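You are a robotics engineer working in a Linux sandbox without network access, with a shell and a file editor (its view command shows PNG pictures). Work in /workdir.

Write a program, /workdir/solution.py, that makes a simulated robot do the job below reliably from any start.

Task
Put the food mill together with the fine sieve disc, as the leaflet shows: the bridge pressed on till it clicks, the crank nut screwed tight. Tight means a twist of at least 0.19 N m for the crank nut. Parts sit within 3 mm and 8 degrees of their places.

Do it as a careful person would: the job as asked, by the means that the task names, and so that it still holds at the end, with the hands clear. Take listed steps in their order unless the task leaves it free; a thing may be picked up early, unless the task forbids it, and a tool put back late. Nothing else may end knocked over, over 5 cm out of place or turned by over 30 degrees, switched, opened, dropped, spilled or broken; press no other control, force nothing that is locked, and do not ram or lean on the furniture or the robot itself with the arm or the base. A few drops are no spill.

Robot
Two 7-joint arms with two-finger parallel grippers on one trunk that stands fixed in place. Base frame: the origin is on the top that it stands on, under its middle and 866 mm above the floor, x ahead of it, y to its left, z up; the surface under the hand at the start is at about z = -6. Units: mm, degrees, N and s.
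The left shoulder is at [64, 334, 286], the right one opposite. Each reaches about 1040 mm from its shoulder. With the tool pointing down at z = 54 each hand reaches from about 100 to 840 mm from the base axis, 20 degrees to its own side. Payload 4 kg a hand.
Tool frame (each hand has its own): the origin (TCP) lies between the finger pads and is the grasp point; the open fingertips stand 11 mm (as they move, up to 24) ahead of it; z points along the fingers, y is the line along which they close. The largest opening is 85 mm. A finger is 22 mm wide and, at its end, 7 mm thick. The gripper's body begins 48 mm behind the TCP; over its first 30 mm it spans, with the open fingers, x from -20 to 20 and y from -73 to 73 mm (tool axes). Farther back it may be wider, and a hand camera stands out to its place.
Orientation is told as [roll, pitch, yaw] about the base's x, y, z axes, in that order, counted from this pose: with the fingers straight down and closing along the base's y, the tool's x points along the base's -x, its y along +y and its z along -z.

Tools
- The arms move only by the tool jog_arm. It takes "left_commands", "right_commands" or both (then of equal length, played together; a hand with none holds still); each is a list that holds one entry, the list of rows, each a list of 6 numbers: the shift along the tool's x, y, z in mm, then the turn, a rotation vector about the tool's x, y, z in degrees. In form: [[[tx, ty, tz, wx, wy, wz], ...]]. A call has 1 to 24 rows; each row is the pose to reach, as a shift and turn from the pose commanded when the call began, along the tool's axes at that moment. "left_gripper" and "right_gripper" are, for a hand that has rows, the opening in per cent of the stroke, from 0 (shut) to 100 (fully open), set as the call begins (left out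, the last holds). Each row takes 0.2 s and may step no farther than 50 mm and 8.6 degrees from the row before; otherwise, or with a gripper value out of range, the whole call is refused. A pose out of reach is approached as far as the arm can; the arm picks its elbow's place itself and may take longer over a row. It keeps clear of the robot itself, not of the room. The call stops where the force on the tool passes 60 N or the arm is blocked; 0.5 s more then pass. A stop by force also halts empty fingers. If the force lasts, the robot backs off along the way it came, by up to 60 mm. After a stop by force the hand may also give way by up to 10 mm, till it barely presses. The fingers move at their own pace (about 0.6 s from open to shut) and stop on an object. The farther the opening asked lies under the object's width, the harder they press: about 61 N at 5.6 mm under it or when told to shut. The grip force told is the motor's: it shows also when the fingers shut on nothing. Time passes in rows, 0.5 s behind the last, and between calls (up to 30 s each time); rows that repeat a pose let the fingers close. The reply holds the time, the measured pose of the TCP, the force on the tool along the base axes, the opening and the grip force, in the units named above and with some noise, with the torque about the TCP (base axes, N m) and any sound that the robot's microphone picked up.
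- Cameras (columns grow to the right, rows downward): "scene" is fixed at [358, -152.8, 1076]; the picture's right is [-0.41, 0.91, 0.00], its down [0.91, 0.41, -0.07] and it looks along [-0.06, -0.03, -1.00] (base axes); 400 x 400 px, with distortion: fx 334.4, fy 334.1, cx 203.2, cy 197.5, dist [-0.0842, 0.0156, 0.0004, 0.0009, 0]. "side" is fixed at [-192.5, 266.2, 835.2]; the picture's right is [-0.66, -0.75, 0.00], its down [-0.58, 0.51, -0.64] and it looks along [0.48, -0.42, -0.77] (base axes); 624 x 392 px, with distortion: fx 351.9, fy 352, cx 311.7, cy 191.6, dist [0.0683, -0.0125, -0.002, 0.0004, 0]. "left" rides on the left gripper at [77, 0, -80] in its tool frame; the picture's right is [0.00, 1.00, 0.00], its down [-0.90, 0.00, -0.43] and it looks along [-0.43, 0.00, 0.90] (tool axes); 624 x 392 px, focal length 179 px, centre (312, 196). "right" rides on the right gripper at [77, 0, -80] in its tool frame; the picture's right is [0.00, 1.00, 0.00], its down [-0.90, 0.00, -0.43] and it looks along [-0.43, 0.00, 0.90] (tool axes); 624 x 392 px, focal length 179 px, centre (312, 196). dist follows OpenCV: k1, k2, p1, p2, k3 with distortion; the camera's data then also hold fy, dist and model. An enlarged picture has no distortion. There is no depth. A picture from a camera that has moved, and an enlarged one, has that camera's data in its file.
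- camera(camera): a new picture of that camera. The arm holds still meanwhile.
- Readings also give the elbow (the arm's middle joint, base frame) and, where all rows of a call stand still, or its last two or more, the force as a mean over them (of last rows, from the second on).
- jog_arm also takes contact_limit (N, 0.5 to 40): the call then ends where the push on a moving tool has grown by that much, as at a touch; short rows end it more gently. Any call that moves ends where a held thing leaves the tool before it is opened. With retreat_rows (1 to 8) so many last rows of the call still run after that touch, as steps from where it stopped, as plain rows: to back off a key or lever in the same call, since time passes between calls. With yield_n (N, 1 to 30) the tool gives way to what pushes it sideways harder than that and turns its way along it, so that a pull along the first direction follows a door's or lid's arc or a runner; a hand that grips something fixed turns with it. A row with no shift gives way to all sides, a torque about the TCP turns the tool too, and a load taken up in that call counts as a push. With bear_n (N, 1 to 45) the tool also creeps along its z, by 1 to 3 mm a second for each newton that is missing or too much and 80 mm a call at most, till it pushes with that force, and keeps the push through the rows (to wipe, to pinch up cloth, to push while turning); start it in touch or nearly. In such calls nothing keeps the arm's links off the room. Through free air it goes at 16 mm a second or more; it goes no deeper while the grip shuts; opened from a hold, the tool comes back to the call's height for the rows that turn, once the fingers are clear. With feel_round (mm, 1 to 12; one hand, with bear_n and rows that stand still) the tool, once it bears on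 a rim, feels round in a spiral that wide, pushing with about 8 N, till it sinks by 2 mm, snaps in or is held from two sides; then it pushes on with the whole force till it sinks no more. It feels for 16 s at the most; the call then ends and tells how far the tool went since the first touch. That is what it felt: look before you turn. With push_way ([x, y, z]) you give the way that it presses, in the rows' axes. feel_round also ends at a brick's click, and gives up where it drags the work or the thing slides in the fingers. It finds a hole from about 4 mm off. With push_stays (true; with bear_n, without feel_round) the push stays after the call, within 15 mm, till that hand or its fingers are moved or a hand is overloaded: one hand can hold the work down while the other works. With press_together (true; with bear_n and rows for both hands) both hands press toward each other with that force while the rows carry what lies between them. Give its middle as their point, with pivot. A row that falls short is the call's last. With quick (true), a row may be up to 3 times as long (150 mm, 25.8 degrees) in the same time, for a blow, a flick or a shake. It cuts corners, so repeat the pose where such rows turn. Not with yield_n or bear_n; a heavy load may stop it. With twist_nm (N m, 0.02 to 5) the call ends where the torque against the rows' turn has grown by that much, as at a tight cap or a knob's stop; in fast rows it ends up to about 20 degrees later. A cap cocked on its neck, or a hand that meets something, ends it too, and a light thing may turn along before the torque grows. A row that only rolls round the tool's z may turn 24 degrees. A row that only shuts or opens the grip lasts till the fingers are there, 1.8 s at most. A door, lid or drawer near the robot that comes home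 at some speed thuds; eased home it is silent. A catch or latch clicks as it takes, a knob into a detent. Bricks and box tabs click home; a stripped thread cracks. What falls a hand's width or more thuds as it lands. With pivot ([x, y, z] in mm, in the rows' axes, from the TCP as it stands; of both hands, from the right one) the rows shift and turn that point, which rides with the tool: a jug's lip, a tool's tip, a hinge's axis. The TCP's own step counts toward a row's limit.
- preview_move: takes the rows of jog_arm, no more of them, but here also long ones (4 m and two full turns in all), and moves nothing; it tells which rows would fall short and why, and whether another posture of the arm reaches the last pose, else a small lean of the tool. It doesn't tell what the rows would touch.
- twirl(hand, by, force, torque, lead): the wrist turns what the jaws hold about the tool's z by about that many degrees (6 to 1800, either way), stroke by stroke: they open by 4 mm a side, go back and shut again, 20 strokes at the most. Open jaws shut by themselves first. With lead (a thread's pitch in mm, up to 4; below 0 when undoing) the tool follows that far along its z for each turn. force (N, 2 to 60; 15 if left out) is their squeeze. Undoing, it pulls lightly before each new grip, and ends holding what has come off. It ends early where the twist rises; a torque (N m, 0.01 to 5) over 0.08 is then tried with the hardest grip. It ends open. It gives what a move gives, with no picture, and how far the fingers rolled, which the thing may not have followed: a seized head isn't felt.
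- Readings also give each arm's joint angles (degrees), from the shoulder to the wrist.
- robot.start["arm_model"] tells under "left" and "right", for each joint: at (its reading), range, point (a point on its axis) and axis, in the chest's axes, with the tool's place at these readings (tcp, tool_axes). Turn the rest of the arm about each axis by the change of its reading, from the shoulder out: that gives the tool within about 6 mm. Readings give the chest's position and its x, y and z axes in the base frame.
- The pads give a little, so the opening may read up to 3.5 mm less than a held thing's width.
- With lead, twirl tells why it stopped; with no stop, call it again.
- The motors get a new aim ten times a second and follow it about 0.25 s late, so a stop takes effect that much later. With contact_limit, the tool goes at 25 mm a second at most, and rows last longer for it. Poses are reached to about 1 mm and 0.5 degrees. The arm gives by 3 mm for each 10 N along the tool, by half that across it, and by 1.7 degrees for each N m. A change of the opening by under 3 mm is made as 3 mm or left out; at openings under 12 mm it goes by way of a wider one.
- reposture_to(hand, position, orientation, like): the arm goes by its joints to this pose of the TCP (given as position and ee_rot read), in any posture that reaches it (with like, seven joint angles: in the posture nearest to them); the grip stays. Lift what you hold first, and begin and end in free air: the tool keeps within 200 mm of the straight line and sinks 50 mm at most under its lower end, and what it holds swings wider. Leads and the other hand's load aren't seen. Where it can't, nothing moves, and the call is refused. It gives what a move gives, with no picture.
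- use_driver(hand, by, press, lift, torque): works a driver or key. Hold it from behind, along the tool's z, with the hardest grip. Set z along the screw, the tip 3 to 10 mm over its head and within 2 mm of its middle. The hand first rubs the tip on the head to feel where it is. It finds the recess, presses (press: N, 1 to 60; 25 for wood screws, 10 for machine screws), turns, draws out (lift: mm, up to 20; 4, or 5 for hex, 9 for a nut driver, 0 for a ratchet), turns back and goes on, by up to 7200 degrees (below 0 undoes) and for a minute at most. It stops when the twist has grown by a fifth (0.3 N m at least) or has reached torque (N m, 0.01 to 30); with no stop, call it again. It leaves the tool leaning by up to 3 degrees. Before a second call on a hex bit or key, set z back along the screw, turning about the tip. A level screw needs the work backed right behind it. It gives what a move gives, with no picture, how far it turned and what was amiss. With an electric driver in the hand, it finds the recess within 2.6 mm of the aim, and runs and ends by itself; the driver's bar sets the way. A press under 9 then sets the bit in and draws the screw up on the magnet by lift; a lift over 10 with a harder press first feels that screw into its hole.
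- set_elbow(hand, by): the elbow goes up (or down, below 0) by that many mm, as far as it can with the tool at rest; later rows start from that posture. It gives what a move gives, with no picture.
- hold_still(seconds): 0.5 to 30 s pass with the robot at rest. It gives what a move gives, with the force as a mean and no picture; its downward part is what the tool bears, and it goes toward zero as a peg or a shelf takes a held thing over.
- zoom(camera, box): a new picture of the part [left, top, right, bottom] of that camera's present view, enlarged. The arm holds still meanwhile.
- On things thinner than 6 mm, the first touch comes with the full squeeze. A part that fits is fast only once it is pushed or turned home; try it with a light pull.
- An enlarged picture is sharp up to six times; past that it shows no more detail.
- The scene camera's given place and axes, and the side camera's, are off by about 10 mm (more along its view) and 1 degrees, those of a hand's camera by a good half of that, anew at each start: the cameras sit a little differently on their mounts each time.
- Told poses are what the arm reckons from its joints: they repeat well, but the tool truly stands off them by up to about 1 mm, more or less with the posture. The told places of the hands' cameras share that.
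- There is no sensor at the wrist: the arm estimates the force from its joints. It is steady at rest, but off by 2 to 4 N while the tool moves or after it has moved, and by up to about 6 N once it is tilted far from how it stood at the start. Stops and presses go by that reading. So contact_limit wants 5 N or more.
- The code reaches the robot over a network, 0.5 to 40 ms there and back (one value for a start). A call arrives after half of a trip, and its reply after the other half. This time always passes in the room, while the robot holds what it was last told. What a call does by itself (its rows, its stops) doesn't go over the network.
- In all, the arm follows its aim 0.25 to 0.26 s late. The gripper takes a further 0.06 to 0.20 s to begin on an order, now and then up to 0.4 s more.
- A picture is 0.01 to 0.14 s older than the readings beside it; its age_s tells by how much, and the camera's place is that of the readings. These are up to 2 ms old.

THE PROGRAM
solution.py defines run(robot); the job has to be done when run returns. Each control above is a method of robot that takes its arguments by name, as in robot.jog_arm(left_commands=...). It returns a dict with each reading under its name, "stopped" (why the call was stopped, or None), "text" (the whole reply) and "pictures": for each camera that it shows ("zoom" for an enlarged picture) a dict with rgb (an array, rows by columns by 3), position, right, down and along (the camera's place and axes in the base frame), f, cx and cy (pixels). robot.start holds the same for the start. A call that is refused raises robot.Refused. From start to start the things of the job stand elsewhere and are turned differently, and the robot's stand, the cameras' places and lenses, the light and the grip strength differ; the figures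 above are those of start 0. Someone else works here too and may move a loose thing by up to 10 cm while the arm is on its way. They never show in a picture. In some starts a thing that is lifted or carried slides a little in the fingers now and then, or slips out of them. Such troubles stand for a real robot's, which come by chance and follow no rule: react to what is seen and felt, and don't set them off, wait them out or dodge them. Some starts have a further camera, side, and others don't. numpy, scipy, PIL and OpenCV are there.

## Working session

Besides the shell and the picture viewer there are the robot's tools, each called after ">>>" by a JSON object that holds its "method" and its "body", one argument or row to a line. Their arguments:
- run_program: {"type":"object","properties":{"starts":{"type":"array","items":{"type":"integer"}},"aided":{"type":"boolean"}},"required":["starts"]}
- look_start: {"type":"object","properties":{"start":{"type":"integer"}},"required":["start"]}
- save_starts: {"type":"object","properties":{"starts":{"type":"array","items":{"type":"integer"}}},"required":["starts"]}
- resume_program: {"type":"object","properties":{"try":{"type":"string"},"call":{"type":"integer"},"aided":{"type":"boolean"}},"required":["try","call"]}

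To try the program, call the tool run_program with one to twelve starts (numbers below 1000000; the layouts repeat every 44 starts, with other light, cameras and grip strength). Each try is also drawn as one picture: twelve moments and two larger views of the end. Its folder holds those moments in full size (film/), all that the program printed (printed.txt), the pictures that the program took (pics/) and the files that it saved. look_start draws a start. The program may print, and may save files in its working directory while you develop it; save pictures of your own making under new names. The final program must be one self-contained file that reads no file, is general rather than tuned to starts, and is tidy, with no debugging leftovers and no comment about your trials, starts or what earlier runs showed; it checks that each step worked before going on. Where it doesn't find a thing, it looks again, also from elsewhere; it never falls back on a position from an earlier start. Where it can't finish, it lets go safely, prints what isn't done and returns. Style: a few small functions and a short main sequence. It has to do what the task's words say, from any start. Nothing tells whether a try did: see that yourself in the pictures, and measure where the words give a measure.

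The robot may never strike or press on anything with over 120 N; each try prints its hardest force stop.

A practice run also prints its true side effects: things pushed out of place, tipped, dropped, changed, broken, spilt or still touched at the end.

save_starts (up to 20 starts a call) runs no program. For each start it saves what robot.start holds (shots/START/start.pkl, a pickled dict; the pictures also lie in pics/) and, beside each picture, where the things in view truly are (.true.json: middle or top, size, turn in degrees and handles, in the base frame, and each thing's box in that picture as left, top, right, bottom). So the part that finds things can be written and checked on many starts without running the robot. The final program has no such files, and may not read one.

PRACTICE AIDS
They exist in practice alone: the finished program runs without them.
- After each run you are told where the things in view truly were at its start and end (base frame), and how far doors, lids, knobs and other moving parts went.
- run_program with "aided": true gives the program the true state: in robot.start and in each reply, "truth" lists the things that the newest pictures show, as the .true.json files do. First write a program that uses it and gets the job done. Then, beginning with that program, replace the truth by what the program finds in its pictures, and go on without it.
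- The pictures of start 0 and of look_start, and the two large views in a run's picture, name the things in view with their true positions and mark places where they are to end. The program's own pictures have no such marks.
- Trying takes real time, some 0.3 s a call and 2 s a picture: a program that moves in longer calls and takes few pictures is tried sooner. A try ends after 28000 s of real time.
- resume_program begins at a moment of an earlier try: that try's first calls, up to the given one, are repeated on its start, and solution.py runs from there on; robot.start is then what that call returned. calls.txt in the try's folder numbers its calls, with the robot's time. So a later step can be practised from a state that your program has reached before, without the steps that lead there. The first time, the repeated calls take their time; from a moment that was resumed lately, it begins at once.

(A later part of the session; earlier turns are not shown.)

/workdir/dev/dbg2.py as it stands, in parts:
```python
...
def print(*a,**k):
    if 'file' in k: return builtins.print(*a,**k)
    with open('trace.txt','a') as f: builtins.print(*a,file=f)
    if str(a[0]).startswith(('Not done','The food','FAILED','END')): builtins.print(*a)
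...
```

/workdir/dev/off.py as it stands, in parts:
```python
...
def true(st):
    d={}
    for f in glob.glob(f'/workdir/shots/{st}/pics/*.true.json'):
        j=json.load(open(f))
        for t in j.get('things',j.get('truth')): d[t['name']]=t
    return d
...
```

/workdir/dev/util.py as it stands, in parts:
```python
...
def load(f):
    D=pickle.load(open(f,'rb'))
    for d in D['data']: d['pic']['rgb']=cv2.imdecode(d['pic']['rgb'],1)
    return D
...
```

```bash
cd /workdir && cat dev/dbg.py dev/dbg2.py dev/off.py dev/res.py dev/mk.sh dev/build.sh dev/tr.sh dev/lg.py dev/ed.py; ls; ls tries 2>/dev/null | tail -20
```

```text
# ---- debugging aids (dev only)
import pickle, time
np.set_printoptions(precision=2, suppress=True, linewidth=200)
DATA=[]; LAST={}
def show(A,tag=''):
    r=LAST['reply']
    extra=[l for l in r['text'].split('\n') if not l.startswith(('left_','right_','chest','time_s')) and 'joints allow' not in l]
    print('  ',tag,A.side[0],r['time_s'],A.tool[:3,3],r[A.side+'_ee_rot'],'w',A.gap,r[A.side+'_gripper_force'],'F',A.force,*extra)
def truth(r): return {t['name']:t for t in r.get('truth',[])}
def overlay(view,items,name):
    im=view.rgb[...,::-1].copy()
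    for shape,T,others in items:
        _,s,a=view.outline(shape,T,others); m=abs(view.misses(s,a,2.5))<1.5
        for q,o in zip(np.round(s).astype(int),m): cv2.circle(im,(int(q[0]),int(q[1])),0,(0,255,0) if o else (255,0,255),-1)
    im=im[::-1,::-1].copy()
    if name:
        LAST['n']=LAST.get('n',0)+1; cv2.imwrite('ov%03d_%s.png'%(LAST['n'],name),im)
    return im
def resumed(robot):
    st=robot.hold_still(seconds=0.5); st['pictures']={}
    for k in ('left','right'): st['pictures'].update(robot.camera(camera=k)['pictures'])
    class Rb:
        start=st
        def __getattr__(self,n): return getattr(robot,n)
    rb=Rb(); return Arm(rb,'left'),Arm(rb,'right')
def snapshot(A,name,box=(200,130,424,270)):
    v=A.zoom(box); overlay(v,[],name)
def tr(robot,names=('crank nut','mill crank','mill paddle','food mill pan'),cam='right'):
    t=truth(robot.camera(camera=cam)); print('      TR',*[(n[-5:],t[n]['centre'],t[n]['yaw'],t[n].get('tilt')) for n in names if n in t])
class Ears:
    def __init__(s,r): s.r=r; s.start=r.start; s.Refused=r.Refused
    def __getattr__(s,n):
        def f(**k):
            o=getattr(s.r,n)(**k)
            for l in o['text'].split('\n'):
                if 'heard' in l or 'reach' in l: print('   >>>',n,o.get('time_s'),l[:150])
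            return o
        return f

_note=Arm.note
def _n(self,reply): LAST['reply']=reply; return _note(self,reply)
Arm.note=_n
_rep=Arm.reposture
def _r(self,T):
    if T is self.berth: return _rep(self,T)
    print('   REPOSTURE',self.side,'from',self.polar(self.tool),'to',self.polar(T),'joints',self.joints,'want',self.posture(T[None])); show(self); _rep(self,T)
Arm.reposture=_r

# ---- tracing (dev only)
import traceback,builtins
def print(*a,**k):
    if 'file' in k: return builtins.print(*a,**k)
    with open('trace.txt','a') as f: builtins.print(*a,file=f)
    if str(a[0]).startswith(('Not done','The food','FAILED','END')): builtins.print(*a)
def fmt(T): return '%s up%s h%.1f'%(T[:3,3].round(1),(T[:2,2]*57.3).round(1) if T[2,2]>.9 else T[:3,2].round(2),heading(T))
def now(): return '[%5.0f #%d]'%(LAST['reply']['time_s'],LAST.get('calls',0))
def nameof(shape): return next((k for k,v in LAST['scene'].shapes.items() if v is shape),'?')
def wrap(owner,name,after=None,before=None):
    f=owner[name] if isinstance(owner,dict) else getattr(owner,name)
    def g(*a,**k):
        if before: before(*a,**k)
        r=f(*a,**k)
        if after: after(r,*a,**k)
        return r
    if isinstance(owner,dict): owner[name]=g
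    else: setattr(owner,name,g)
G_=globals()
class Count:
    def __init__(s,r): s.r=r; s.start=r.start; s.Refused=r.Refused
    def __getattr__(s,n):
        def f(**k):
            LAST['calls']=LAST.get('calls',0)+1
            try: o=getattr(s.r,n)(**k)
            except s.Refused as e: LAST['calls']-=1; print('   >>> REFUSED',now(),n,e); raise
            with open('log.txt','a') as f: print('#%d'%LAST['calls'],n,{a:((len(b[0]),np.round(b[0][-1],1).tolist()) if 'commands' in a else b) for a,b in k.items()},'|',' | '.join(l for l in o['text'].split('\n') if not l.startswith(('chest',)) and 'elbow' not in l),file=f)
            for l in o['text'].split('\n'):
                if 'heard' in l or 'reach' in l or ('stopped' in l and 'as much as was asked' not in l) or 'feel_round' in k and not l.startswith(('left_','right_','chest','time_s')): print('   >>>',now(),n,k.get('bear_n',''),l[:170])
            if o.get('truth'): LAST['truth']={**LAST.get('truth',{}),**truth(o)}
            return o
        return f
def _scene(r,self,robot): LAST['scene']=self
wrap(Scene,'__init__',_scene)
def _view(r,v,arm,picture):
    v.no=LAST.get('calls',0); sc=LAST.get('scene')
    if picture: pickle.dump({**picture,'rgb':cv2.imencode('.webp',picture['rgb'],[cv2.IMWRITE_WEBP_QUALITY,101])[1]},open('v%04d.pkl'%v.no,'wb'))
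    if sc:
        with open('views.pkl','ab') as f: pickle.dump(dict(no=v.no,side=arm.side,gap=arm.gap,mount=arm.mount,told=arm.told_mount,load=[(nameof(s),T) for s,T in arm.load],scale=sc.scale,at=dict(sc.at),fitted=list(sc.fitted),by=[x.name for x in traceback.extract_stack()[-9:] if x.name!='g']),f)
wrap(View,'__init__',_view)
def _fit(r,views,shape,T,spread,others=()):
    by=[x.name for x in traceback.extract_stack()[:-1] if x.name not in('g','<listcomp>')][-1].replace('survey_mill','review')
    LAST['fit']=(views,shape,r,others)
    if by in('sightings','<genexpr>'): return
    LAST['sc']=r[1]
    with open('fits.pkl','ab') as f: pickle.dump(dict(nos=[v.no for v in views],by=by,name=nameof(shape),T0=T,T=r[0],score=r[1],spread=spread),f)
    print('   fit',now(),by,nameof(shape),'%.2f'%r[1],fmt(r[0]),'d',as_six(inv(T)@r[0]).round(1))
    if by!='review' or nameof(shape) not in LAST['scene'].fitted[:-1]:
        cv2.imwrite('ov%03d_%s_%s.jpg'%(views[-1].no,by,nameof(shape)),np.hstack([overlay(v,[(shape,r[0],others)],None) for v in views]))
wrap(G_,'fit',_fit); wrap(G_,'track',_fit)
wrap(Scene,'likeliest',lambda r,s,f,*c:print(now(),'sightings',[(np.int32(T[:3,3]).tolist(),round(float(next(a for a,b in f if b is T)),2)) for T in r]))
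wrap(Scene,'measure',lambda r,s,n,g:print(now(),'measure',n,r,*([[round(float(blackness(v,LAST['fit'][2][0][:3]@(0,0,7,1))),2) for v in LAST['fit'][0]]] if n=='nut' else [[count_holes(v,LAST['fit'][2][0],s.shapes[n].radius) for v in LAST['fit'][0]]] if n=='disc' else [])))
wrap(Scene,'calibrate',lambda r,s,a,f,g:print(now(),'calibrate',a.side,r,'scale %.3f'%s.scale,'table %.1f'%s.table,'mount',as_six(inv(a.told_mount)@a.mount),fmt(s.at['pan']) if r else '',np.array([match([v],hand_shape(v.gap),v.tool) for v in f])))
wrap(G_,'choose',lambda R,s,n:[print(now(),'plan',n,r.where==SEAT,(r.arm.side,r.grip[:3,3].round(1),'lean %.0f/%.0f cost %.1f'%(lean_of(s.at[n]@r.grip),lean_of(r.goal@r.grip),r.cost),fmt(s.at[n]),'->',fmt(r.goal))) for r in R])
wrap(G_,'pick',lambda r,s,n,p:print(now(),'picked',n,p.arm.gap,'of %.1f'%p.width,'slid',as_six(p.grip@p.arm.load[0][1]).round(1)))
wrap(G_,'lower',lambda r,a,goal,e:print(now(),'lowered %.1f'%r,'off',as_six(inv(goal)@a.tool@a.load[0][1]).round(1),'F',a.force))
class Dummy: pass
wrap(G_,'attempt',lambda r,s,t,*a:(print(now(),'STEP',t,r),_view(0,Dummy(),s.right,0)))
wrap(G_,'roll',lambda r,a,d:LAST.__setitem__('rolls',LAST.get('rolls',[])+['%.0f%s'%(a.polar(a.tool)[6],'!' if a.reply['stopped'] else '')]))
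wrap(G_,'twist_on_knob',lambda r,s,i:LAST['rolls'].append(':%.3f '%r))
wrap(G_,'stroke',lambda r,s,*i:print(now(),'stroke',r,s.past_snug,''.join(LAST.pop('rolls')),s.right.tool[:3,3],s.right.force))
wrap(G_,'grip_nut',lambda r,s,x:print(now(),'grip_nut',s.right.gap,s.right.tool[:3,3],s.right.force,s.right.joints[6]))
wrap(G_,'cage_knob',lambda r,s:print(now(),'caged',s.left.gap,'lean %.0f'%lean_of(s.left.tool),s.left.joints,r))
def _tr(self,*a): print(now(),'TROUBLE',*a,[x.name for x in traceback.extract_stack()[-9:-1] if x.name!='g']); Exception.__init__(self,*a)
Trouble.__init__=_tr
if 'run' in G_:
    _run=run
    def run(robot):
        t0=time.process_time(); _run(Count(robot)); print('cpu %.0f'%(time.process_time()-t0))
def undo_test(scene):
    """dev only: measures the twist that it takes to move the nut on and back"""
    review(scene,'nut'); point_crank(scene,crank_heading(scene),12); idle=cage_knob(scene); grip_nut(scene,-100); o=[]
    for k in range(14):
        roll(scene.right,-5); o.append(round(float(twist_on_knob(scene,idle)),3))
    print('UNDO: ',o); LAST.pop('rolls')
    let_go(scene.right); let_go(scene.left)
"""offline harness"""
import sys,json,glob,os,pickle
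sys.path.insert(0,'/workdir/dev')
from mont import mont
for _f in ('a_base','b_shapes','c_vision','d_arm','dbg'): exec(open(f'/workdir/dev/{_f}.py').read())
class FakeRobot:
    def __init__(s,st): s.start=pickle.load(open(f'/workdir/shots/{st}/start.pkl','rb'))
def pic(f):
    j=json.load(open(f[:-4]+'.json')); j['rgb']=cv2.imread(f)[...,::-1].copy(); return j
def true(st):
    d={}
    for f in glob.glob(f'/workdir/shots/{st}/pics/*.true.json'):
        j=json.load(open(f))
        for t in j.get('things',j.get('truth')): d[t['name']]=t
    return d
FULL={'pan':('food mill pan',(0,-44.7,-44.1)),'disc':('fine sieve disc',(0,0,16)),'paddle':('mill paddle',(0,12.3,37)),'bridge':('mill bridge',(0,0,4)),'crank':('mill crank',(32,0,22.4)),'nut':('crank nut',(0,0,7))}
def trueposes(st):
    t=true(st);s=t['food mill pan']['size'][0]/208
    return s,{n:pose(t[f]['centre'])@turn(Z,t[f]['yaw'])@pose(-s*np.array(c)) for n,(f,c) in FULL.items()}
for _f in ('e_scene','f_task','g_main'): exec(open(f'/workdir/dev/{_f}.py').read())
class Obj: pass
def run_log(run):
    f=open(f'/workdir/runs/{run}/views.pkl','rb');L=[]
    try:
        while True: L.append(pickle.load(f))
    except EOFError: return L
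TOLD=Arm(FakeRobot(0),'left').told_mount
def run_views(run,a=0,b=99999,late_mount=True):
    """views of a run by call number"""
    L=[d for d in run_log(run)];V={}
    L0=run_log({'030_start48':'028_start48','031_start37':'028_start37'}.get(run,run))
    last={d['side']:d['mount'] for d in L}
    for d in L:
        f=f"/workdir/runs/{run}/v{d['no']:04d}.pkl"
        if not a<=d['no']<=b or d['no'] in V: continue
        if os.path.exists(f): p=pickle.load(open(f,'rb')); p['rgb']=cv2.imdecode(p['rgb'],1)
        elif (k:=[e['no'] for e in L].index(d['no']))<len(g:=sorted(glob.glob(f"/workdir/runs/{run}/pics/*_zoom.png"))): p=pic(g[k])
        else: continue
        arm=Obj();arm.side=d['side'];arm.gap=d['gap'];arm.told_mount=d['told'] if 'told' in d else next(e['mount'] for e in L0 if e['side']==d['side']);arm.mount=last[d['side']] if late_mount else d['mount']
        sh=shapes_of(d['scale']) if d['load'] else None;arm.load=[(sh[n],T) for n,T in d['load']]
        V[d['no']]=v=View(arm,p);v.d=d;v.no=d['no']
    return V
shapes_of=lru_cache(None)(mill_shapes)
def scene_of(d):
    s=Scene(FakeRobot(0));s.scale=d['scale'];s.shapes=shapes_of(s.scale);s.at=dict(d['at']);s.fitted=list(d['fitted'])
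    if 'pan' in s.at: s.table=s.at['pan'][2,3]-100.3*s.scale
    return s
def fits_of(run):
    f=open(f'/workdir/runs/{run}/fits.pkl','rb');L=[]
    try:
        while True: L.append(pickle.load(f))
    except EOFError: return L
def crop(view,shape,T,size=312,draw=True,r=1.5):
    c=view.pixels(inv(view.camera)@T,shape.middle[None])[0];h=r*shape.radius*view.focal/norm((T-view.camera)[:3,3]);k=size/2/h
    im=cv2.warpAffine(view.rgb[...,::-1].copy(),np.array([[k,0,size/2-k*c[0]],[0,k,size/2-k*c[1]]]),(size,size),flags=cv2.INTER_CUBIC)
    im=np.uint8(255*(im/255.)**.7)
    if draw:
        for q in (view.edges-c)*k+size/2: cv2.circle(im,(int(round(q[0])),int(round(q[1]))),0,(255,255,0),-1)
        _,s,a=view.outline(shape,T); m=abs(view.misses(s,a,2.5))<1.5
        for q,o in zip((s-c)*k+size/2,m): cv2.circle(im,(int(round(q[0])),int(round(q[1]))),1,(0,255,0) if o else (255,0,255),-1)
    return im
#!/usr/bin/env python3
"""res.py RUN CALL STEP : build a solution.py that resumes at STEPS[STEP] with the state saved in that run"""
import sys,pickle,subprocess
run,call,step=sys.argv[1],int(sys.argv[2]),int(sys.argv[3])
f=open(f'/workdir/runs/{run}/views.pkl','rb');M={};last=None
try:
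    while True:
        d=pickle.load(f)
        if d['no']>call: break
        M[d['side']]=d['mount'].tolist();last=d
except EOFError: pass
fitted=['pan','disc','paddle','bridge',None,'crank','nut'][:step];fitted=[n for n in fitted if n]
code=f'''
def run(robot):
    st=robot.hold_still(seconds=0.5); st['pictures']={{}}
    for k in ('left','right'): st['pictures'].update(robot.camera(camera=k)['pictures'])
    robot.start=st; LAST['calls']+={call}
    scene=Scene(robot);M={M}
    for a in scene.arms: a.mount=np.array(M[a.side])
    scene.scale={last['scale']};scene.shapes=mill_shapes(scene.scale);scene.fitted={fitted}
    scene.at={{k:np.array(v) for k,v in { {k:v.tolist() for k,v in last['at'].items()} }.items()}}
    scene.table=scene.at['pan'][2,3]-100.3*scene.scale
    scene.focus=min(scene.arms,key=lambda a:a.tool[2,3]).tool[:3,3]
    for t,s in STEPS[{step}:{sys.argv[4] if len(sys.argv)>4 else ''}]:
        if not attempt(scene,t,s): print('FAILED',t);return
    print('END')
'''
open('/workdir/tmp/resmain.py','w').write(code)
subprocess.run('bash /workdir/dev/mk.sh dev/g_main.py $EXTRA tmp/resmain.py',shell=True)
#!/bin/bash
# traced build: mk.sh [main file]
cd /workdir; cat dev/a_base.py dev/b_shapes.py dev/c_vision.py dev/d_arm.py dev/e_scene.py dev/f_task.py "${@:-dev/g_main.py}" dev/dbg.py dev/dbg2.py > solution.py; python3 -m pyflakes solution.py 2>/dev/null | grep -i "undefined"; python3 -c "import ast;ast.parse(open('solution.py').read())"
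#!/bin/bash
cd /workdir; cat dev/a_base.py dev/b_shapes.py dev/c_vision.py dev/d_arm.py dev/e_scene.py dev/f_task.py dev/g_main.py > solution.py; python3 -c "import ast;ast.parse(open('solution.py').read())"; wc solution.py
#!/bin/bash
# short trace of runs
for r in "$@"; do echo "== $r"; grep -a "TROUBLE\|REPOST\|>>>\|STEP.*False\|measure.*False\|plan.*False (\|cpu\|Not done\|The food\|DROP\|UNDO${X:+\\|$X}" /workdir/runs/$r/trace.txt | grep -v "joints allow\|for the test" | sed "s/\['.*'\]//; s/np.int64//g; s/array//; s/  */ /g" | cut -c1-${W:-130}; done
#!/usr/bin/env python3
"""lg.py RUN side from to : compact call log"""
import sys,re
run,side=sys.argv[1:3];a,b=(int(sys.argv[3]),int(sys.argv[4])) if len(sys.argv)>3 else (0,99999)
for l in open(f'/workdir/runs/{run}/log.txt'):
    n=int(l.split()[0][1:]);head,*rest=l.strip().split(' | ')
    if not a<=n<=b or side not in head or 'zoom' in head: continue
    d=dict(x.split(': ',1) for x in rest if ': ' in x)
    ex=[x[:90] for x in rest if not x.startswith(('left_','right_','time_s')) and 'joints allow' not in x]
    j=[round(v) for v in eval(d[side+'_joint angles'])]
    print(re.sub(r"left_|right_|'|commands: |\.0\b|jog_arm ","",head)[:95].replace(', ',','),'>',d['time_s'],d[side+'_position'].replace(' ',''),[round(v) for v in eval(d[side+'_ee_rot'])],'F',d[side+'_contact_force'].replace(' ',''),'w',d[side+'_grip_width'],*([j] if 'J' in sys.argv else []),*ex)
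def sub(p,a,b):
    p='/workdir/dev/'+p+'.py'; s=open(p).read(); assert s.count(a)==1,(p,a,s.count(a)); open(p,'w').write(s.replace(a,b))
def swap(p,a,b,new):
    """replace from the text a up to (not including) the text b"""
    p='/workdir/dev/'+p+'.py'; s=open(p).read(); i=s.index(a); j=s.index(b,i+1) if b else len(s); open(p,'w').write(s[:i]+new+s[j:])
data
dev
pics
runs
shots
solution.py
start0
tmp
```

```bash
cd /workdir && grep -an "paddle" runs/035_start65/trace.txt | cut -c1-220 | head -60; python3 dev/lg.py 035_start65 left 128 175 | cut -c1-220; python3 dev/lg.py 035_start65 right 128 175 | cut -c1-220
```

```text
22:[  303 #121] measure paddle True
23:[  303 #121] plan paddle True ('left', array([ 0. ,  0. , 53.7]), 'lean 0/0 cost 0.1', '[243.5 -75.3  15.6] up[-0.4  0. ] h-80.5', '->', '[335.7 104.   32.8] up[0. 0.] h0.0')
24:   fit [  315 #125] still_there paddle 0.90 [243.4 -75.   15.8] up[-0.3  0.1] h-80.5 d [-0.3 -0.1  0.2 -0.1 -0.1 -0. ]
26:put in the paddle: it is stuck
27:[  368 #160] measure paddle True
30:[  378 #166] plan paddle True ('left', array([ 0. ,  0. , 53.7]), 'lean 1/0 cost 0.1', '[245.5 -75.3  17.1] up[-1.   0.1] h-63.0', '->', '[335.7 103.6  32.8] up[0. 0.] h0.0')
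31:   fit [  388 #170] still_there paddle 0.92 [245.3 -75.4  17.2] up[-0.9  0.2] h-62.9 d [-0.  -0.2  0.1 -0.1 -0.   0.1]
33:put in the paddle: it is stuck
34:[  443 #206] measure paddle True
37:[  454 #212] plan paddle True ('left', array([ 0. ,  0. , 53.7]), 'lean 1/0 cost 0.1', '[244.1 -73.4  16.7] up[-1.   0.1] h-62.1', '->', '[335.8 103.7  32.9] up[0. 0.] h0.0')
38:   fit [  464 #216] still_there paddle 0.91 [243.7 -73.7  17. ] up[-1.   0.2] h-62.0 d [ 0.  -0.5  0.3 -0.1 -0.1  0.2]
40:put in the paddle: it is stuck
41:[  520 #252] measure paddle True
44:[  531 #258] plan paddle True ('left', array([ 0. ,  0. , 53.7]), 'lean 1/0 cost 0.1', '[247.1 -74.   17.9] up[-1. -0.] h-55.0', '->', '[335.8 103.7  33.3] up[0. 0.] h0.0')
45:   fit [  542 #262] still_there paddle 0.92 [247.  -73.9  18. ] up[-0.9 -0. ] h-55.0 d [-0.2 -0.   0.1 -0.  -0.   0. ]
47:put in the paddle: it is stuck
48:[  597 #298] measure paddle True
51:[  609 #304] plan paddle True ('left', array([ 0. ,  0. , 53.7]), 'lean 1/0 cost 0.1', '[249.5 -73.9  18.1] up[-1.1 -0.3] h-56.6', '->', '[336.1 103.7  33.9] up[0. 0.] h0.0')
52:   fit [  620 #308] still_there paddle 0.94 [249.2 -73.9  18.4] up[-1.1 -0.2] h-56.5 d [-0.2 -0.2  0.3 -0.  -0.1  0.1]
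54:put in the paddle: it is stuck
55:[  676 #344] measure paddle True
58:[  688 #350] plan paddle True ('left', array([ 0. ,  0. , 53.7]), 'lean 1/0 cost 0.1', '[251.4 -73.8  18.7] up[-1.  -0.3] h-54.7', '->', '[335.9 103.6  33.5] up[0. 0.] h0.0')
59:   fit [  700 #354] still_there paddle 0.92 [251.4 -73.9  18.6] up[-1.  -0.2] h-54.5 d [ 0.1 -0.1 -0.1 -0.1 -0.1  0.2]
61:put in the paddle: it is stuck
62:[  755 #390] measure paddle True
65:[  766 #396] plan paddle True ('left', array([ 0. ,  0. , 53.7]), 'lean 1/0 cost 0.1', '[252.7 -73.9  18.3] up[-1.2 -0.6] h-54.1', '->', '[335.8 103.3  33.5] up[0. 0.] h0.0')
66:   fit [  778 #400] still_there paddle 0.92 [252.5 -74.   18.7] up[-1.1 -0.5] h-53.9 d [ 0.  -0.1  0.3 -0.1 -0.   0.3]
68:put in the paddle: it is stuck
69:[  833 #436] measure paddle True
72:[  844 #442] plan paddle True ('left', array([ 0. ,  0. , 53.7]), 'lean 1/0 cost 0.1', '[257.  -74.7  18.2] up[-1.1 -0.2] h-54.3', '->', '[335.9 103.3  33.4] up[0. 0.] h0.0')
73:   fit [  855 #446] still_there paddle 0.93 [257.  -74.9  18.5] up[-1.  -0.2] h-54.0 d [ 0.2 -0.2  0.3 -0.  -0.   0.2]
76:put in the paddle: it slipped out of the fingers
77:[  907 #480] measure paddle True
80:[  918 #486] plan paddle True ('left', array([ 0. ,  0. , 53.7]), 'lean 2/0 cost 0.1', '[275.  -75.   17.6] up[-0.8  1.5] h-58.6', '->', '[335.8 103.5  33.3] up[0. 0.] h0.0')
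81:   fit [  930 #490] still_there paddle 0.93 [274.7 -74.7  18.7] up[-0.8  0.9] h-59.2 d [-0.4 -0.2  1.   0.4  0.5 -0.6]
82:   fit [  940 #497] check_load paddle 0.85 [275.2 -74.8  48.4] up[-1.4  0.3] h-60.3 d [-0.1  0.3 -0.8  0.7  0.1 -1.5]
83:[  940 #497] picked paddle 14.1 of 14.2 slid [-0.1  0.3 -0.8  0.7  0.1 -1.5]
85:   fit [  946 #502] check_load paddle 0.83 [336.2 104.1 155.2] up[-0.1  0.2] h-0.1 d [ 0.3 -0.   0.2 -0.3 -0.1  0.2]
86:   fit [  952 #504] check_load paddle 0.88 [335.  103.1  60.1] up[-0.   0.2] h0.3 d [ 0.   0.1  0.2 -0.   0.  -0.1]
90:   fit [  978 #522] review paddle 0.76 [335.1 103.6  33.4] up[ 0.1 -0.2] h0.0 d [-0.6  0.1  0.7  0.2  0.1 -0.1]
91:[  978 #522] STEP put in the paddle True
109:   fit [ 1191 #605] review paddle 0.79 [334.7 104.8  33. ] up[ 0.  -0.3] h0.3 d [ 0.   0.1 -0.7  0.1 -0.   0.1]
#128 {commands: (3,[0,0,0,0,0,0]),gripper: 0} > 321.4 [242.7,-75.2,69.6] [0, 0, 159] F [-0.1,0.7,1.1] w 14.1
#129 {commands: (4,[0.1,-0,-10,0,0,-0])} > 322.9 [243.1,-74.2,79.1] [0, 0, 159] F [-0.2,0.6,-9.0] w 14.1
#130 {commands: (4,[-0,1.1,9.5,-0.1,0.4,-0])} > 324.2 [242.6,-75.8,70.6] [0, 0, 159] F [-1.0,0.6,-6.5] w 14.1
#131 {commands: (4,[-0.1,-0.6,1,-0.1,-0.2,-20])} > 325.5 [242.9,-75.8,70.8] [0, 0, 180] F [-0.9,0.8,-2.3] w 14.1
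#132 {commands: (7,[-0.2,-0.6,1.2,0.2,-0.2,40.1])} > 327.5 [243.3,-75.4,70.4] [0, 0, 139] F [1.7,-0.5,0.0] w 14.1
#133 {commands: (4,[-0.6,0.2,0.8,-0.2,0,-20.1])} > 328.8 [242.2,-74.8,69.8] [0, 0, 160] F [1.0,-0.9,0.0] w 14.1
#134 {commands: (4,[0.7,0.3,-9.8,0.3,-0,0.1])} > 330.1 [242.4,-75.1,76.7] [0, 0, 160] F [0.1,0.9,-9.7] w 14.1
#135 {commands: (3,[0.3,0,7.1,-0.2,0.5,0.1])} > 331.2 [243.0,-75.3,70.0] [0, 1, 159] F [0.1,0.0,-6.3] w 14.1
#136 {commands: (4,[-0.3,0,0.4,0.4,-0.2,-20.4])} > 332.6 [242.8,-76.1,70.8] [0, 0, 179] F [-0.5,-0.3,-4.6] w 14.1
#137 {commands: (6,[-0.1,-0.9,1.2,0.1,-0.1,39.9])} > 334.3 [242.9,-74.4,70.8] [-1, 0, 140] F [0.9,0.0,-0.7] w 14.1
#138 {commands: (4,[0.4,0.8,1.2,-0.5,-0.2,-19.4])} > 335.6 [242.4,-74.6,70.8] [0, 0, 159] F [0.0,2.6,4.2] w 14.1
#139 {commands: (4,[0.5,0.5,-8.8,0.1,0.1,-0.5])} > 336.9 [241.9,-75.0,75.3] [0, 0, 159] F [-1.1,0.6,-9.3] w 14.1
#140 {commands: (3,[0.8,-0.1,5.7,-0.2,0.5,-0])} > 338.1 [243.2,-76.1,70.8] [0, 1, 160] F [-1.7,0.6,-4.6] w 14.1
#141 {commands: (4,[-0.8,-0.7,1.2,0.3,-0.7,-19.8])} > 339.4 [243.3,-75.6,71.0] [0, 0, 179] F [-0.4,-2.1,-1.3] w 14.1
#142 {commands: (6,[-0.6,-0.4,1.4,0.3,0.3,39.7])} > 341.1 [243.6,-74.1,70.9] [-1, 0, 140] F [2.1,1.3,1.6] w 14.1
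#143 {commands: (4,[0,1.4,1.3,-0.5,-0.1,-19.3])} > 342.4 [242.0,-75.1,70.7] [0, 0, 158] F [0.2,3.6,3.4] w 14.1
#144 {commands: (4,[0.8,-0.2,-8.9,-0.1,-0.1,-0.9])} > 343.9 [241.9,-75.0,74.5] [0, 0, 160] F [-0.4,1.6,-10.6] w 14.1
#145 {commands: (3,[0.8,-0.1,4.9,0.1,0.4,0.3])} > 345.1 [243.7,-75.8,70.9] [0, 0, 160] F [-1.0,1.3,-4.7] w 14.1
#146 {commands: (4,[-1.2,-0.2,1.3,0.3,-0.1,-19.6])} > 346.4 [241.8,-76.1,71.2] [0, 0, 179] F [0.1,-1.9,-0.7] w 14.1
#147 {commands: (6,[0.9,-0.9,1.6,0,-0.2,39.4])} > 348.1 [243.2,-73.8,70.8] [0, 0, 140] F [-0.6,1.5,0.6] w 14.1
#148 {commands: (4,[0.5,1.4,1.2,-0.2,0.5,-19.6])} > 349.4 [243.3,-75.1,70.7] [0, 0, 159] F [-0.4,1.8,4.6] w 14.1
#149 {commands: (3,[0,0,0,0,0,0]),gripper: 27.176470588235293} > 351.6 [243.2,-74.6,70.7] [0, 0, 159] F [-0.9,0.0,-0.9] w 22.9
#150 {commands: (8,[0,-0,-60,0,0,-0])} > 353.7 [242.0,-75.5,126.0] [0, 0, 159] F [-0.3,-0.1,-2.4] w 22.9
#151 {commands: (3,[0,0,0,0,0,0]),gripper: 37.529411764705884} > 355.1 [242.0,-75.5,126.0] [0, 0, 159] F [-0.3,-0.2,-2.3] w 31.8
#152 {commands: (8,[0,-0,-60,0,-0,-0])} > 357.2 [241.8,-75.5,186.1] [0, 0, 159] F [-0.8,0.8,-1.0] w 31.8
#153 {commands: (3,[0.2,-0,-23.9,0,-0,-0])} > 358.3 [241.5,-75.3,209.9] [0, 0, 159] F [-0.3,1.4,-2.6] w 31.8
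#154 {commands: (4,[10,-3.9,-100,0,-0.4,24.2])} > 359.9 [252.3,-74.8,310.0] [0, 0, 135] F [-1.6,0.4,-1.1] w 31.8
#155 {commands: (2,[-0.4,0.5,0,-0.1,0.2,0.1])} > 360.8 [250.9,-75.3,309.7] [0, 0, 135] F [-1.1,0.6,-1.4] w 31.8
#156 {commands: (3,[0,0,0,0,0,0]),gripper: 100} > 362.4 [251.4,-74.8,309.7] [0, 0, 135] F [-1.5,0.3,-0.1] w 85.1
#158 {commands: (19,[-47,-47.8,-0.6,-17.3,-7.2,-133.9])} > 366.9 [252.2,-7.8,310.4] [0, -15, -90] F [0.2,-1.2,-0.9] w 85.1
#159 {commands: (2,[0.1,-0.5,0.4,0,-0,0.1])} > 367.8 [251.4,-7.6,310.3] [0, -15, -90] F [0.4,-0.8,-0.7] w 85.1
#161 {commands: (4,[108.1,84.1,-28.4,-0,14.9,-0.1])} > 370.9 [336.0,104.0,309.4] [0, 0, -90] F [-0.3,-0.1,-0.5] w 85.1
#162 {commands: (2,[-0,-0.3,-0.6,0.2,0,-0.1])} > 371.9 [335.8,103.8,309.6] [0, 0, -90] F [-0.7,0.0,-1.0] w 85.1
#164 {commands: (21,[-67.2,0.1,-0.6,19.3,5.4,148.7])} > 376.8 [335.7,36.1,310.1] [-8, -13, 121] F [-1.9,0.8,0.2] w 85.1
#165 {commands: (2,[-0.4,-0.3,0.2,0,-0.1,-0.1])} > 377.7 [335.7,36.3,310.5] [-8, -13, 121] F [-1.7,0.6,0.4] w 85.1
#167 {commands: (3,[0,0,0,0,0,0]),gripper: 33.140996638902415} > 381.8 [336.0,36.9,310.4] [-8, -13, 121] F [-1.9,0.3,0.5] w 28.1
#168 {commands: (9,[69.3,147.3,68.3,-12.8,9,-56.6])} > 384.1 [243.1,-75.3,210.4] [0, 1, 177] F [0.4,1.3,-0.5] w 28.1
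#169 {contact_limit: 10,commands: (4,[-0.8,-0.2,69.6,-0.2,0.1,-0])} > 387.6 [243.6,-75.2,140.5] [0, 1, 177] F [-0.5,0.3,0.6] w 28.1
#171 {contact_limit: 8,commands: (15,[-0.2,-0.1,69.5,-0.1,-0,-0.3])} > 391.8 [244.4,-75.1,71.0] [0, 1, 177] F [-0.4,1.1,0.5] w 28.1
#172 {commands: (3,[0,0,0,0,0,0]),gripper: 20.19982016831418} > 393.1 [244.4,-75.1,71.0] [0, 1, 177] F [-0.5,1.1,0.5] w 16.6
#173 {commands: (3,[0,0,0,0,0,0]),gripper: 0} > 394.4 [244.4,-75.1,71.0] [0, 1, 177] F [-0.5,1.3,0.8] w 14.1
#174 {commands: (4,[0.1,0.1,-10,0,0,0])} > 395.7 [244.0,-75.3,78.0] [0, 0, 177] F [-0.2,1.6,-9.7] w 14.1
#175 {commands: (3,[0.3,-0.2,7,-0.4,0.3,0.1])} > 396.9 [245.4,-75.2,74.8] [1, 1, 177] F [-0.1,0.6,-8.0] w 14.1
```

```bash
cd /workdir && python3 - <<'E'
import json,glob
for f in glob.glob('shots/21/pics/*.true.json')[:1]:
    j=json.load(open(f)); 
    for t in j.get('things',j.get('truth')): print(t)
E
ls runs/035_start65 | head -50; ls shots | wc -l
```

```text
{'name': 'food mill pan', 'centre': [293.0, 112.0, 44.0], 'size': [197.0, 243.0, 106.0], 'yaw': -101.0, 'tilt': 0, 'foot_top_z': [-9.0, 97.0], 'box': [264, 154, 331, 202]}
{'name': 'fine sieve disc', 'centre': [248.0, 342.0, 19.0], 'size': [101.0, 101.0, 30.0], 'yaw': 170.0, 'tilt': 0, 'foot_top_z': [4.0, 34.0], 'box': [224, 156, 253, 178]}
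{'name': 'mill paddle', 'centre': [254.0, -73.0, 51.0], 'size': [93.0, 69.0, 92.0], 'yaw': -80.0, 'tilt': 0, 'foot_top_z': [4.0, 97.0], 'box': [315, 218, 345, 242]}
{'name': 'mill crank', 'centre': [272.0, -204.0, 32.0], 'size': [83.0, 23.0, 43.0], 'yaw': -100.0, 'tilt': 0, 'foot_top_z': [11.0, 53.0], 'box': [357, 239, 376, 257]}
{'name': 'mill bridge', 'centre': [375.0, -159.0, 17.0], 'size': [197.0, 25.0, 8.0], 'yaw': -100.0, 'tilt': 0, 'foot_top_z': [13.0, 21.0], 'box': [354, 201, 383, 229]}
{'name': 'crank nut', 'centre': [79.0, -147.0, -2.0], 'size': [26.0, 26.0, 13.0], 'yaw': 97.0, 'tilt': 0, 'foot_top_z': [-9.0, 5.0], 'box': [308, 280, 317, 290]}
{'name': 'nutcracker lever', 'centre': [697.0, 216.0, 188.0], 'handles': [[657.0, 224.0, 265.0]], 'moves': 'turns', 'axis': [-0.18, -0.98, 0.0], 'pivot': [769.0, 203.0, 51.0], 'now': -0.0, 'shut_open': [0.0, 62.0], 'box': [338, 55, 361, 93]}
{'name': 'food mill leaflet', 'centre': [586.0, -53.0, 124.0], 'size': [420.0, 193.0, 265.0], 'yaw': -102.0, 'tilt': 0, 'foot_top_z': [-9.0, 257.0], 'box': [331, 72, 442, 207]}
{'name': 'food mill right board', 'centre': [288.0, -144.0, 11.0], 'size': [269.0, 299.0, 40.0], 'yaw': -100.0, 'tilt': 0, 'foot_top_z': [-9.0, 31.0], 'box': [292, 190, 389, 290]}
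{'name': 'nutcracker', 'centre': [668.0, 222.0, 26.0], 'size': [112.0, 270.0, 70.0], 'yaw': -100.0, 'tilt': 0, 'foot_top_z': [-9.0, 61.0], 'box': [306, 98, 355, 146]}
{'name': 'hazelnut cup', 'centre': [204.0, -339.0, 29.0], 'size': [104.0, 72.0, 75.0], 'yaw': -130.0, 'tilt': 0, 'foot_top_z': [-9.0, 67.0], 'handles': [[175.0, -373.0, 33.0]], 'box': [383, 272, 405, 309]}
{'name': 'food mill left board', 'centre': [349.0, 385.0, -2.0], 'size': [256.0, 289.0, 12.0], 'yaw': -95.0, 'tilt': 0, 'foot_top_z': [-9.0, 4.0], 'box': [203, 109, 305, 189]}
{'name': 'coarse sieve disc', 'centre': [415.0, 431.0, 19.0], 'size': [101.0, 101.0, 30.0], 'yaw': -95.0, 'tilt': 0, 'foot_top_z': [4.0, 34.0], 'box': [242, 119, 270, 139]}
{'name': 'citrus press lever', 'centre': [752.0, 460.0, 329.0], 'handles': [[704.0, 469.0, 439.0]], 'moves': 'turns', 'axis': [-0.18, -0.98, 0.0], 'pivot': [824.0, 447.0, 177.0], 'now': -0.0, 'shut_open': [0.0, 65.0]}
calls.txt
film
film.png
fits.pkl
log.txt
ov061_calibrate_pan.jpg
ov074_calibrate_pan.jpg
ov084_still_there_disc.jpg
ov091_check_load_disc.jpg
ov096_still_there_pan.jpg
ov097_check_load_disc.jpg
ov099_check_load_disc.jpg
ov100_still_there_pan.jpg
ov1023_review_nut.jpg
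ov1027_still_there_nut.jpg
ov1042_review_nut.jpg
ov114_review_disc.jpg
ov114_review_pan.jpg
ov125_still_there_paddle.jpg
ov166_review_disc.jpg
ov170_still_there_paddle.jpg
ov212_review_disc.jpg
ov216_still_there_paddle.jpg
ov258_review_disc.jpg
ov262_still_there_paddle.jpg
ov304_review_disc.jpg
ov308_still_there_paddle.jpg
ov350_review_disc.jpg
ov354_still_there_paddle.jpg
ov396_review_disc.jpg
ov400_still_there_paddle.jpg
ov442_review_disc.jpg
ov446_still_there_paddle.jpg
ov486_review_disc.jpg
ov490_still_there_paddle.jpg
ov497_check_load_paddle.jpg
ov501_still_there_pan.jpg
ov502_check_load_paddle.jpg
ov504_check_load_paddle.jpg
ov505_still_there_pan.jpg
ov522_review_paddle.jpg
ov573_still_there_bridge.jpg
ov580_check_load_bridge.jpg
ov585_still_there_pan.jpg
ov586_check_load_bridge.jpg
ov588_check_load_bridge.jpg
ov589_still_there_pan.jpg
ov605_review_bridge.jpg
ov605_review_paddle.jpg
ov609_still_there_pan.jpg
44
```

```bash
cd /workdir && ls runs | tr '\n' ' '; echo; for r in runs/0{2[2-9],3}*; do n=$(grep -a "still_there paddle" $r/trace.txt 2>/dev/null | head -1 | sed 's/.*#\([0-9]*\)\].*/\1/'); [ -z "$n" ] && continue; [ -f $r/log.txt ] || continue; side=$(grep -a "plan paddle" $r/trace.txt | head -1 | grep -o "left\|right"); echo "== $r $side $(grep -a 'still_there paddle' $r/trace.txt | head -1 | cut -c38-100)"; python3 dev/lg.py $(basename $r) $side $((n+1)) $((n+6)) | sed 's/.*> //' | cut -c1-100 | tr '\n' '|' | sed 's/|/\n/g' | awk 'NR==1||NR>=3'; done
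```

```text
004_start0 005_start34 006_start34 007_start13 007_start34 007_start39 007_start7 008_start23 009_start23 010_start23 011_start23 012_start23 013_start23 014_start23 015_start23 016_start23 017_start23 018_start23 019_start23 020_start23 021_start0 021_start35 022_start0 023_start0 024_start0 025_start44 025_start48 025_start51 025_start57 026_start44 027_start44 027_start48 027_start51 027_start57 028_start37 028_start39 028_start48 028_start51 029_start39 030_start48 031_start37 032_start13 032_start20 032_start35 033_start13 034_start13 035_start61 035_start62 035_start65 035_start83 
== runs/027_start44 right e 0.87 [ 338.2 -280.9   12.8] up[-18.5   9.1] h-50.8 d [-0.3 -0
251.7 [324.6,-270.4,67.3] [12, 2, -171] F [-1.0,0.6,0.6] w 28.4
254.8 [324.6,-270.4,67.3] [12, 2, -171] F [-1.4,0.8,0.5] w 14.5
256.7 [324.8,-270.5,97.1] [12, 2, -171] F [-0.9,-0.3,-1.4] w 14.5
259.1 [324.5,-270.8,210.7] [12, 2, -171] F [0.3,-0.3,-0.4] w 14.5
== runs/027_start48 left e 0.82 [290.6  -1.   15.8] up[20.6  1.9] h160.8 d [ 0.1 -0.2  0
379.4 [311.7,1.4,67.6] [13, 16, 44] F [0.8,-0.9,-0.5] w 28.8
382.1 [311.8,1.3,67.6] [13, 17, 44] F [0.7,-1.1,-0.4] w 14.8
384.0 [311.2,1.1,98.0] [13, 16, 44] F [-0.6,0.1,-2.0] w 14.8
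386.4 [311.5,1.7,209.6] [13, 17, 44] F [-0.6,-0.7,-0.6] w 14.8
== runs/027_start57 left e 0.90 [278.2 -27.3  16.6] up[-13.8  15.6] h-63.9 d [ 0.1 -0.1 
290.8 [264.6,-12.5,68.3] [-19, 11, 70] F [1.2,1.3,0.1] w 28.8
293.6 [264.5,-12.4,68.3] [-19, 11, 70] F [0.9,1.5,0.1] w 14.8
295.7 [264.7,-12.6,98.2] [-19, 11, 70] F [0.5,1.4,-3.5] w 14.8
298.1 [263.9,-13.0,210.4] [-19, 11, 70] F [0.6,2.6,-2.9] w 14.8
== runs/028_start39 right e 0.89 [ 230.8 -125.1   22.8] up[-0.3 -0.1] h-75.9 d [0.1 0.2 0
276.8 [230.8,-125.5,77.1] [0, 0, 164] F [3.4,-1.1,0.5] w 28.0
279.7 [230.8,-125.4,77.1] [0, 0, 164] F [3.4,-0.6,0.8] w 14.1
281.6 [230.9,-125.6,107.3] [0, 0, 164] F [4.0,1.7,-1.4] w 14.1
283.6 [231.3,-125.0,198.1] [0, 0, 164] F [1.1,0.6,-0.2] w 0.0 stopped in row 6 (right hand): the hel
== runs/028_start48 left e 0.91 [290.8  -1.3  16.3] up[20.5  1.9] h160.8 d [-0.3 -0.3 -0
270.5 [311.3,1.7,68.2] [13, 17, 44] F [0.0,-0.5,-1.0] w 28.8
273.1 [311.5,1.2,68.1] [13, 16, 44] F [-0.6,0.4,-0.6] w 14.8
275.1 [311.4,1.2,98.4] [13, 16, 44] F [0.2,-1.2,-2.4] w 14.4
277.1 [311.7,1.1,186.7] [13, 16, 44] F [1.0,-0.1,-2.3] w 0.0 stopped in row 5 (left hand): the held 
== runs/028_start51 left e 0.91 [ 339.2 -114.    15.8] up[19.6  5.8] h171.6 d [ 0.4 -0.2
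256.3 [357.5,-109.2,66.6] [13, 17, 55] F [0.4,-2.5,0.7] w 28.1
259.1 [357.6,-109.2,66.6] [13, 17, 55] F [0.6,-2.3,0.8] w 14.0
261.0 [357.5,-109.0,96.6] [13, 17, 55] F [0.8,-2.4,-2.1] w 14.0
263.5 [357.0,-108.9,210.9] [13, 17, 55] F [1.2,-1.6,-2.0] w 14.0
== runs/031_start37 left e 0.89 [280.8 -52.3  20.1] up[-0.  0.] h-73.6 d [-0.1 -0.1  0.3
441.9 [281.6,-52.2,75.1] [0, 0, 167] F [0.7,-0.5,-0.1] w 29.2
444.5 [281.4,-52.1,75.5] [0, 0, 166] F [0.5,-0.7,-0.2] w 14.4
445.8 [281.3,-52.0,85.3] [0, 0, 166] F [0.0,-0.8,-2.2] w 14.4
447.1 [281.4,-52.1,96.0] [0, 0, 166] F [-0.8,-0.1,-2.7] w 14.4
448.4 [281.3,-52.4,105.1] [0, 0, 166] F [0.3,-0.5,-3.8] w 14.4
== runs/032_start13 right e 0.88 [275.8  -1.5  17.3] up[-0.22  0.45  0.86] h-59.6 d [-0.4
358.2 [264.0,22.8,66.7] [6, -23, -76] F [-1.1,-0.8,1.2] w 28.8
361.2 [264.0,22.8,66.8] [6, -23, -76] F [-1.0,-0.6,1.3] w 14.8
362.6 [264.0,22.2,76.8] [6, -22, -76] F [0.2,-1.1,0.1] w 14.8
363.9 [264.0,23.2,86.6] [6, -23, -76] F [0.3,0.8,-1.2] w 14.8
365.2 [263.9,23.2,97.3] [6, -22, -76] F [1.5,-1.3,-3.3] w 14.8
== runs/032_start20 right e 0.92 [ 271. -221.   17.] up[0.1 0. ] h-67.4 d [ 0.4 -0.4 -0.2
429.5 [273.0,-221.7,72.4] [0, -8, 173] F [0.6,0.9,0.2] w 28.3
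432.3 [273.1,-221.7,72.4] [0, -8, 173] F [1.3,1.4,-0.3] w 14.4
433.6 [272.7,-221.4,82.4] [0, -8, 173] F [1.0,0.7,-1.5] w 14.4
434.9 [273.8,-221.5,92.3] [0, -8, 173] F [0.4,0.8,-1.6] w 14.4
436.2 [272.3,-221.7,102.8] [0, -8, 173] F [0.8,0.7,-1.2] w 14.4
== runs/032_start35 right e 0.91 [ 287.3 -235.9   14.7] up[0.1 0.2] h-61.6 d [ 0.1 -0.3 -
394.0 [288.1,-235.7,69.1] [0, -8, 148] F [0.6,-1.3,0.5] w 28.8
396.9 [288.0,-235.6,69.2] [0, -8, 148] F [1.6,-1.0,0.8] w 14.4
398.2 [288.4,-235.8,79.3] [0, -8, 148] F [-0.4,0.0,-0.5] w 14.4
399.5 [288.0,-235.8,88.9] [0, -8, 148] F [-0.2,-1.1,-1.9] w 14.4
400.8 [287.7,-236.0,99.8] [0, -8, 148] F [0.6,-1.7,-0.8] w 14.4
== runs/035_start61 right e 0.90 [ 322.6 -203.1   23.5] up[-0.1  0.1] h-58.6 d [ 0.2  0.2
334.1 [322.4,-203.0,77.6] [0, 0, -178] F [0.2,2.2,0.7] w 28.8
337.0 [322.5,-203.1,77.6] [0, 0, -178] F [0.6,2.4,1.2] w 13.9
338.3 [322.5,-203.2,87.8] [0, 0, -178] F [0.3,1.7,0.0] w 13.9
339.7 [323.6,-202.9,97.9] [0, 0, -178] F [-0.5,2.3,-0.4] w 13.9
341.0 [321.5,-202.8,107.4] [0, 0, -178] F [-0.3,2.0,-0.2] w 13.9
== runs/035_start62 right e 0.92 [ 243.3 -111.6   19.5] up[0.1 0.1] h-85.0 d [-0.2  0.1  
326.3 [244.1,-111.3,73.9] [0, 0, 155] F [1.5,1.9,0.7] w 28.4
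329.2 [244.1,-111.2,73.9] [0, 0, 155] F [1.4,1.8,0.8] w 14.4
330.5 [243.9,-111.5,84.1] [0, 0, 155] F [0.1,0.0,-1.1] w 14.4
331.9 [243.9,-111.1,93.6] [0, 0, 155] F [0.6,0.7,-0.3] w 14.4
333.2 [244.3,-111.3,104.0] [0, 0, 155] F [0.5,1.2,-0.7] w 14.4
== runs/035_start65 left e 0.90 [243.4 -75.   15.8] up[-0.3  0.1] h-80.5 d [-0.3 -0.1  0
318.7 [242.8,-75.2,69.6] [0, 0, 159] F [0.4,0.4,1.2] w 27.8
321.4 [242.7,-75.2,69.6] [0, 0, 159] F [-0.1,0.7,1.1] w 14.1
322.9 [243.1,-74.2,79.1] [0, 0, 159] F [-0.2,0.6,-9.0] w 14.1
324.2 [242.6,-75.8,70.6] [0, 0, 159] F [-1.0,0.6,-6.5] w 14.1
325.5 [242.9,-75.8,70.8] [0, 0, 180] F [-0.9,0.8,-2.3] w 14.1
== runs/035_start83 right e 0.91 [ 231.5 -124.    22.5] up[-0.4  0. ] h-76.5 d [-1.2  0.4
312.6 [231.3,-123.0,76.6] [0, 0, 164] F [0.5,-1.3,0.6] w 27.9
315.6 [231.1,-123.4,76.6] [0, 0, 164] F [-0.8,-3.7,0.8] w 14.1
317.0 [230.9,-123.5,86.8] [0, 0, 164] F [-1.4,-1.0,-0.3] w 14.1
318.3 [231.6,-123.6,96.8] [0, 0, 164] F [0.5,-1.7,-2.1] w 14.1
319.6 [230.6,-123.1,106.5] [0, 0, 164] F [-1.7,-1.4,-0.2] w 14.1
```

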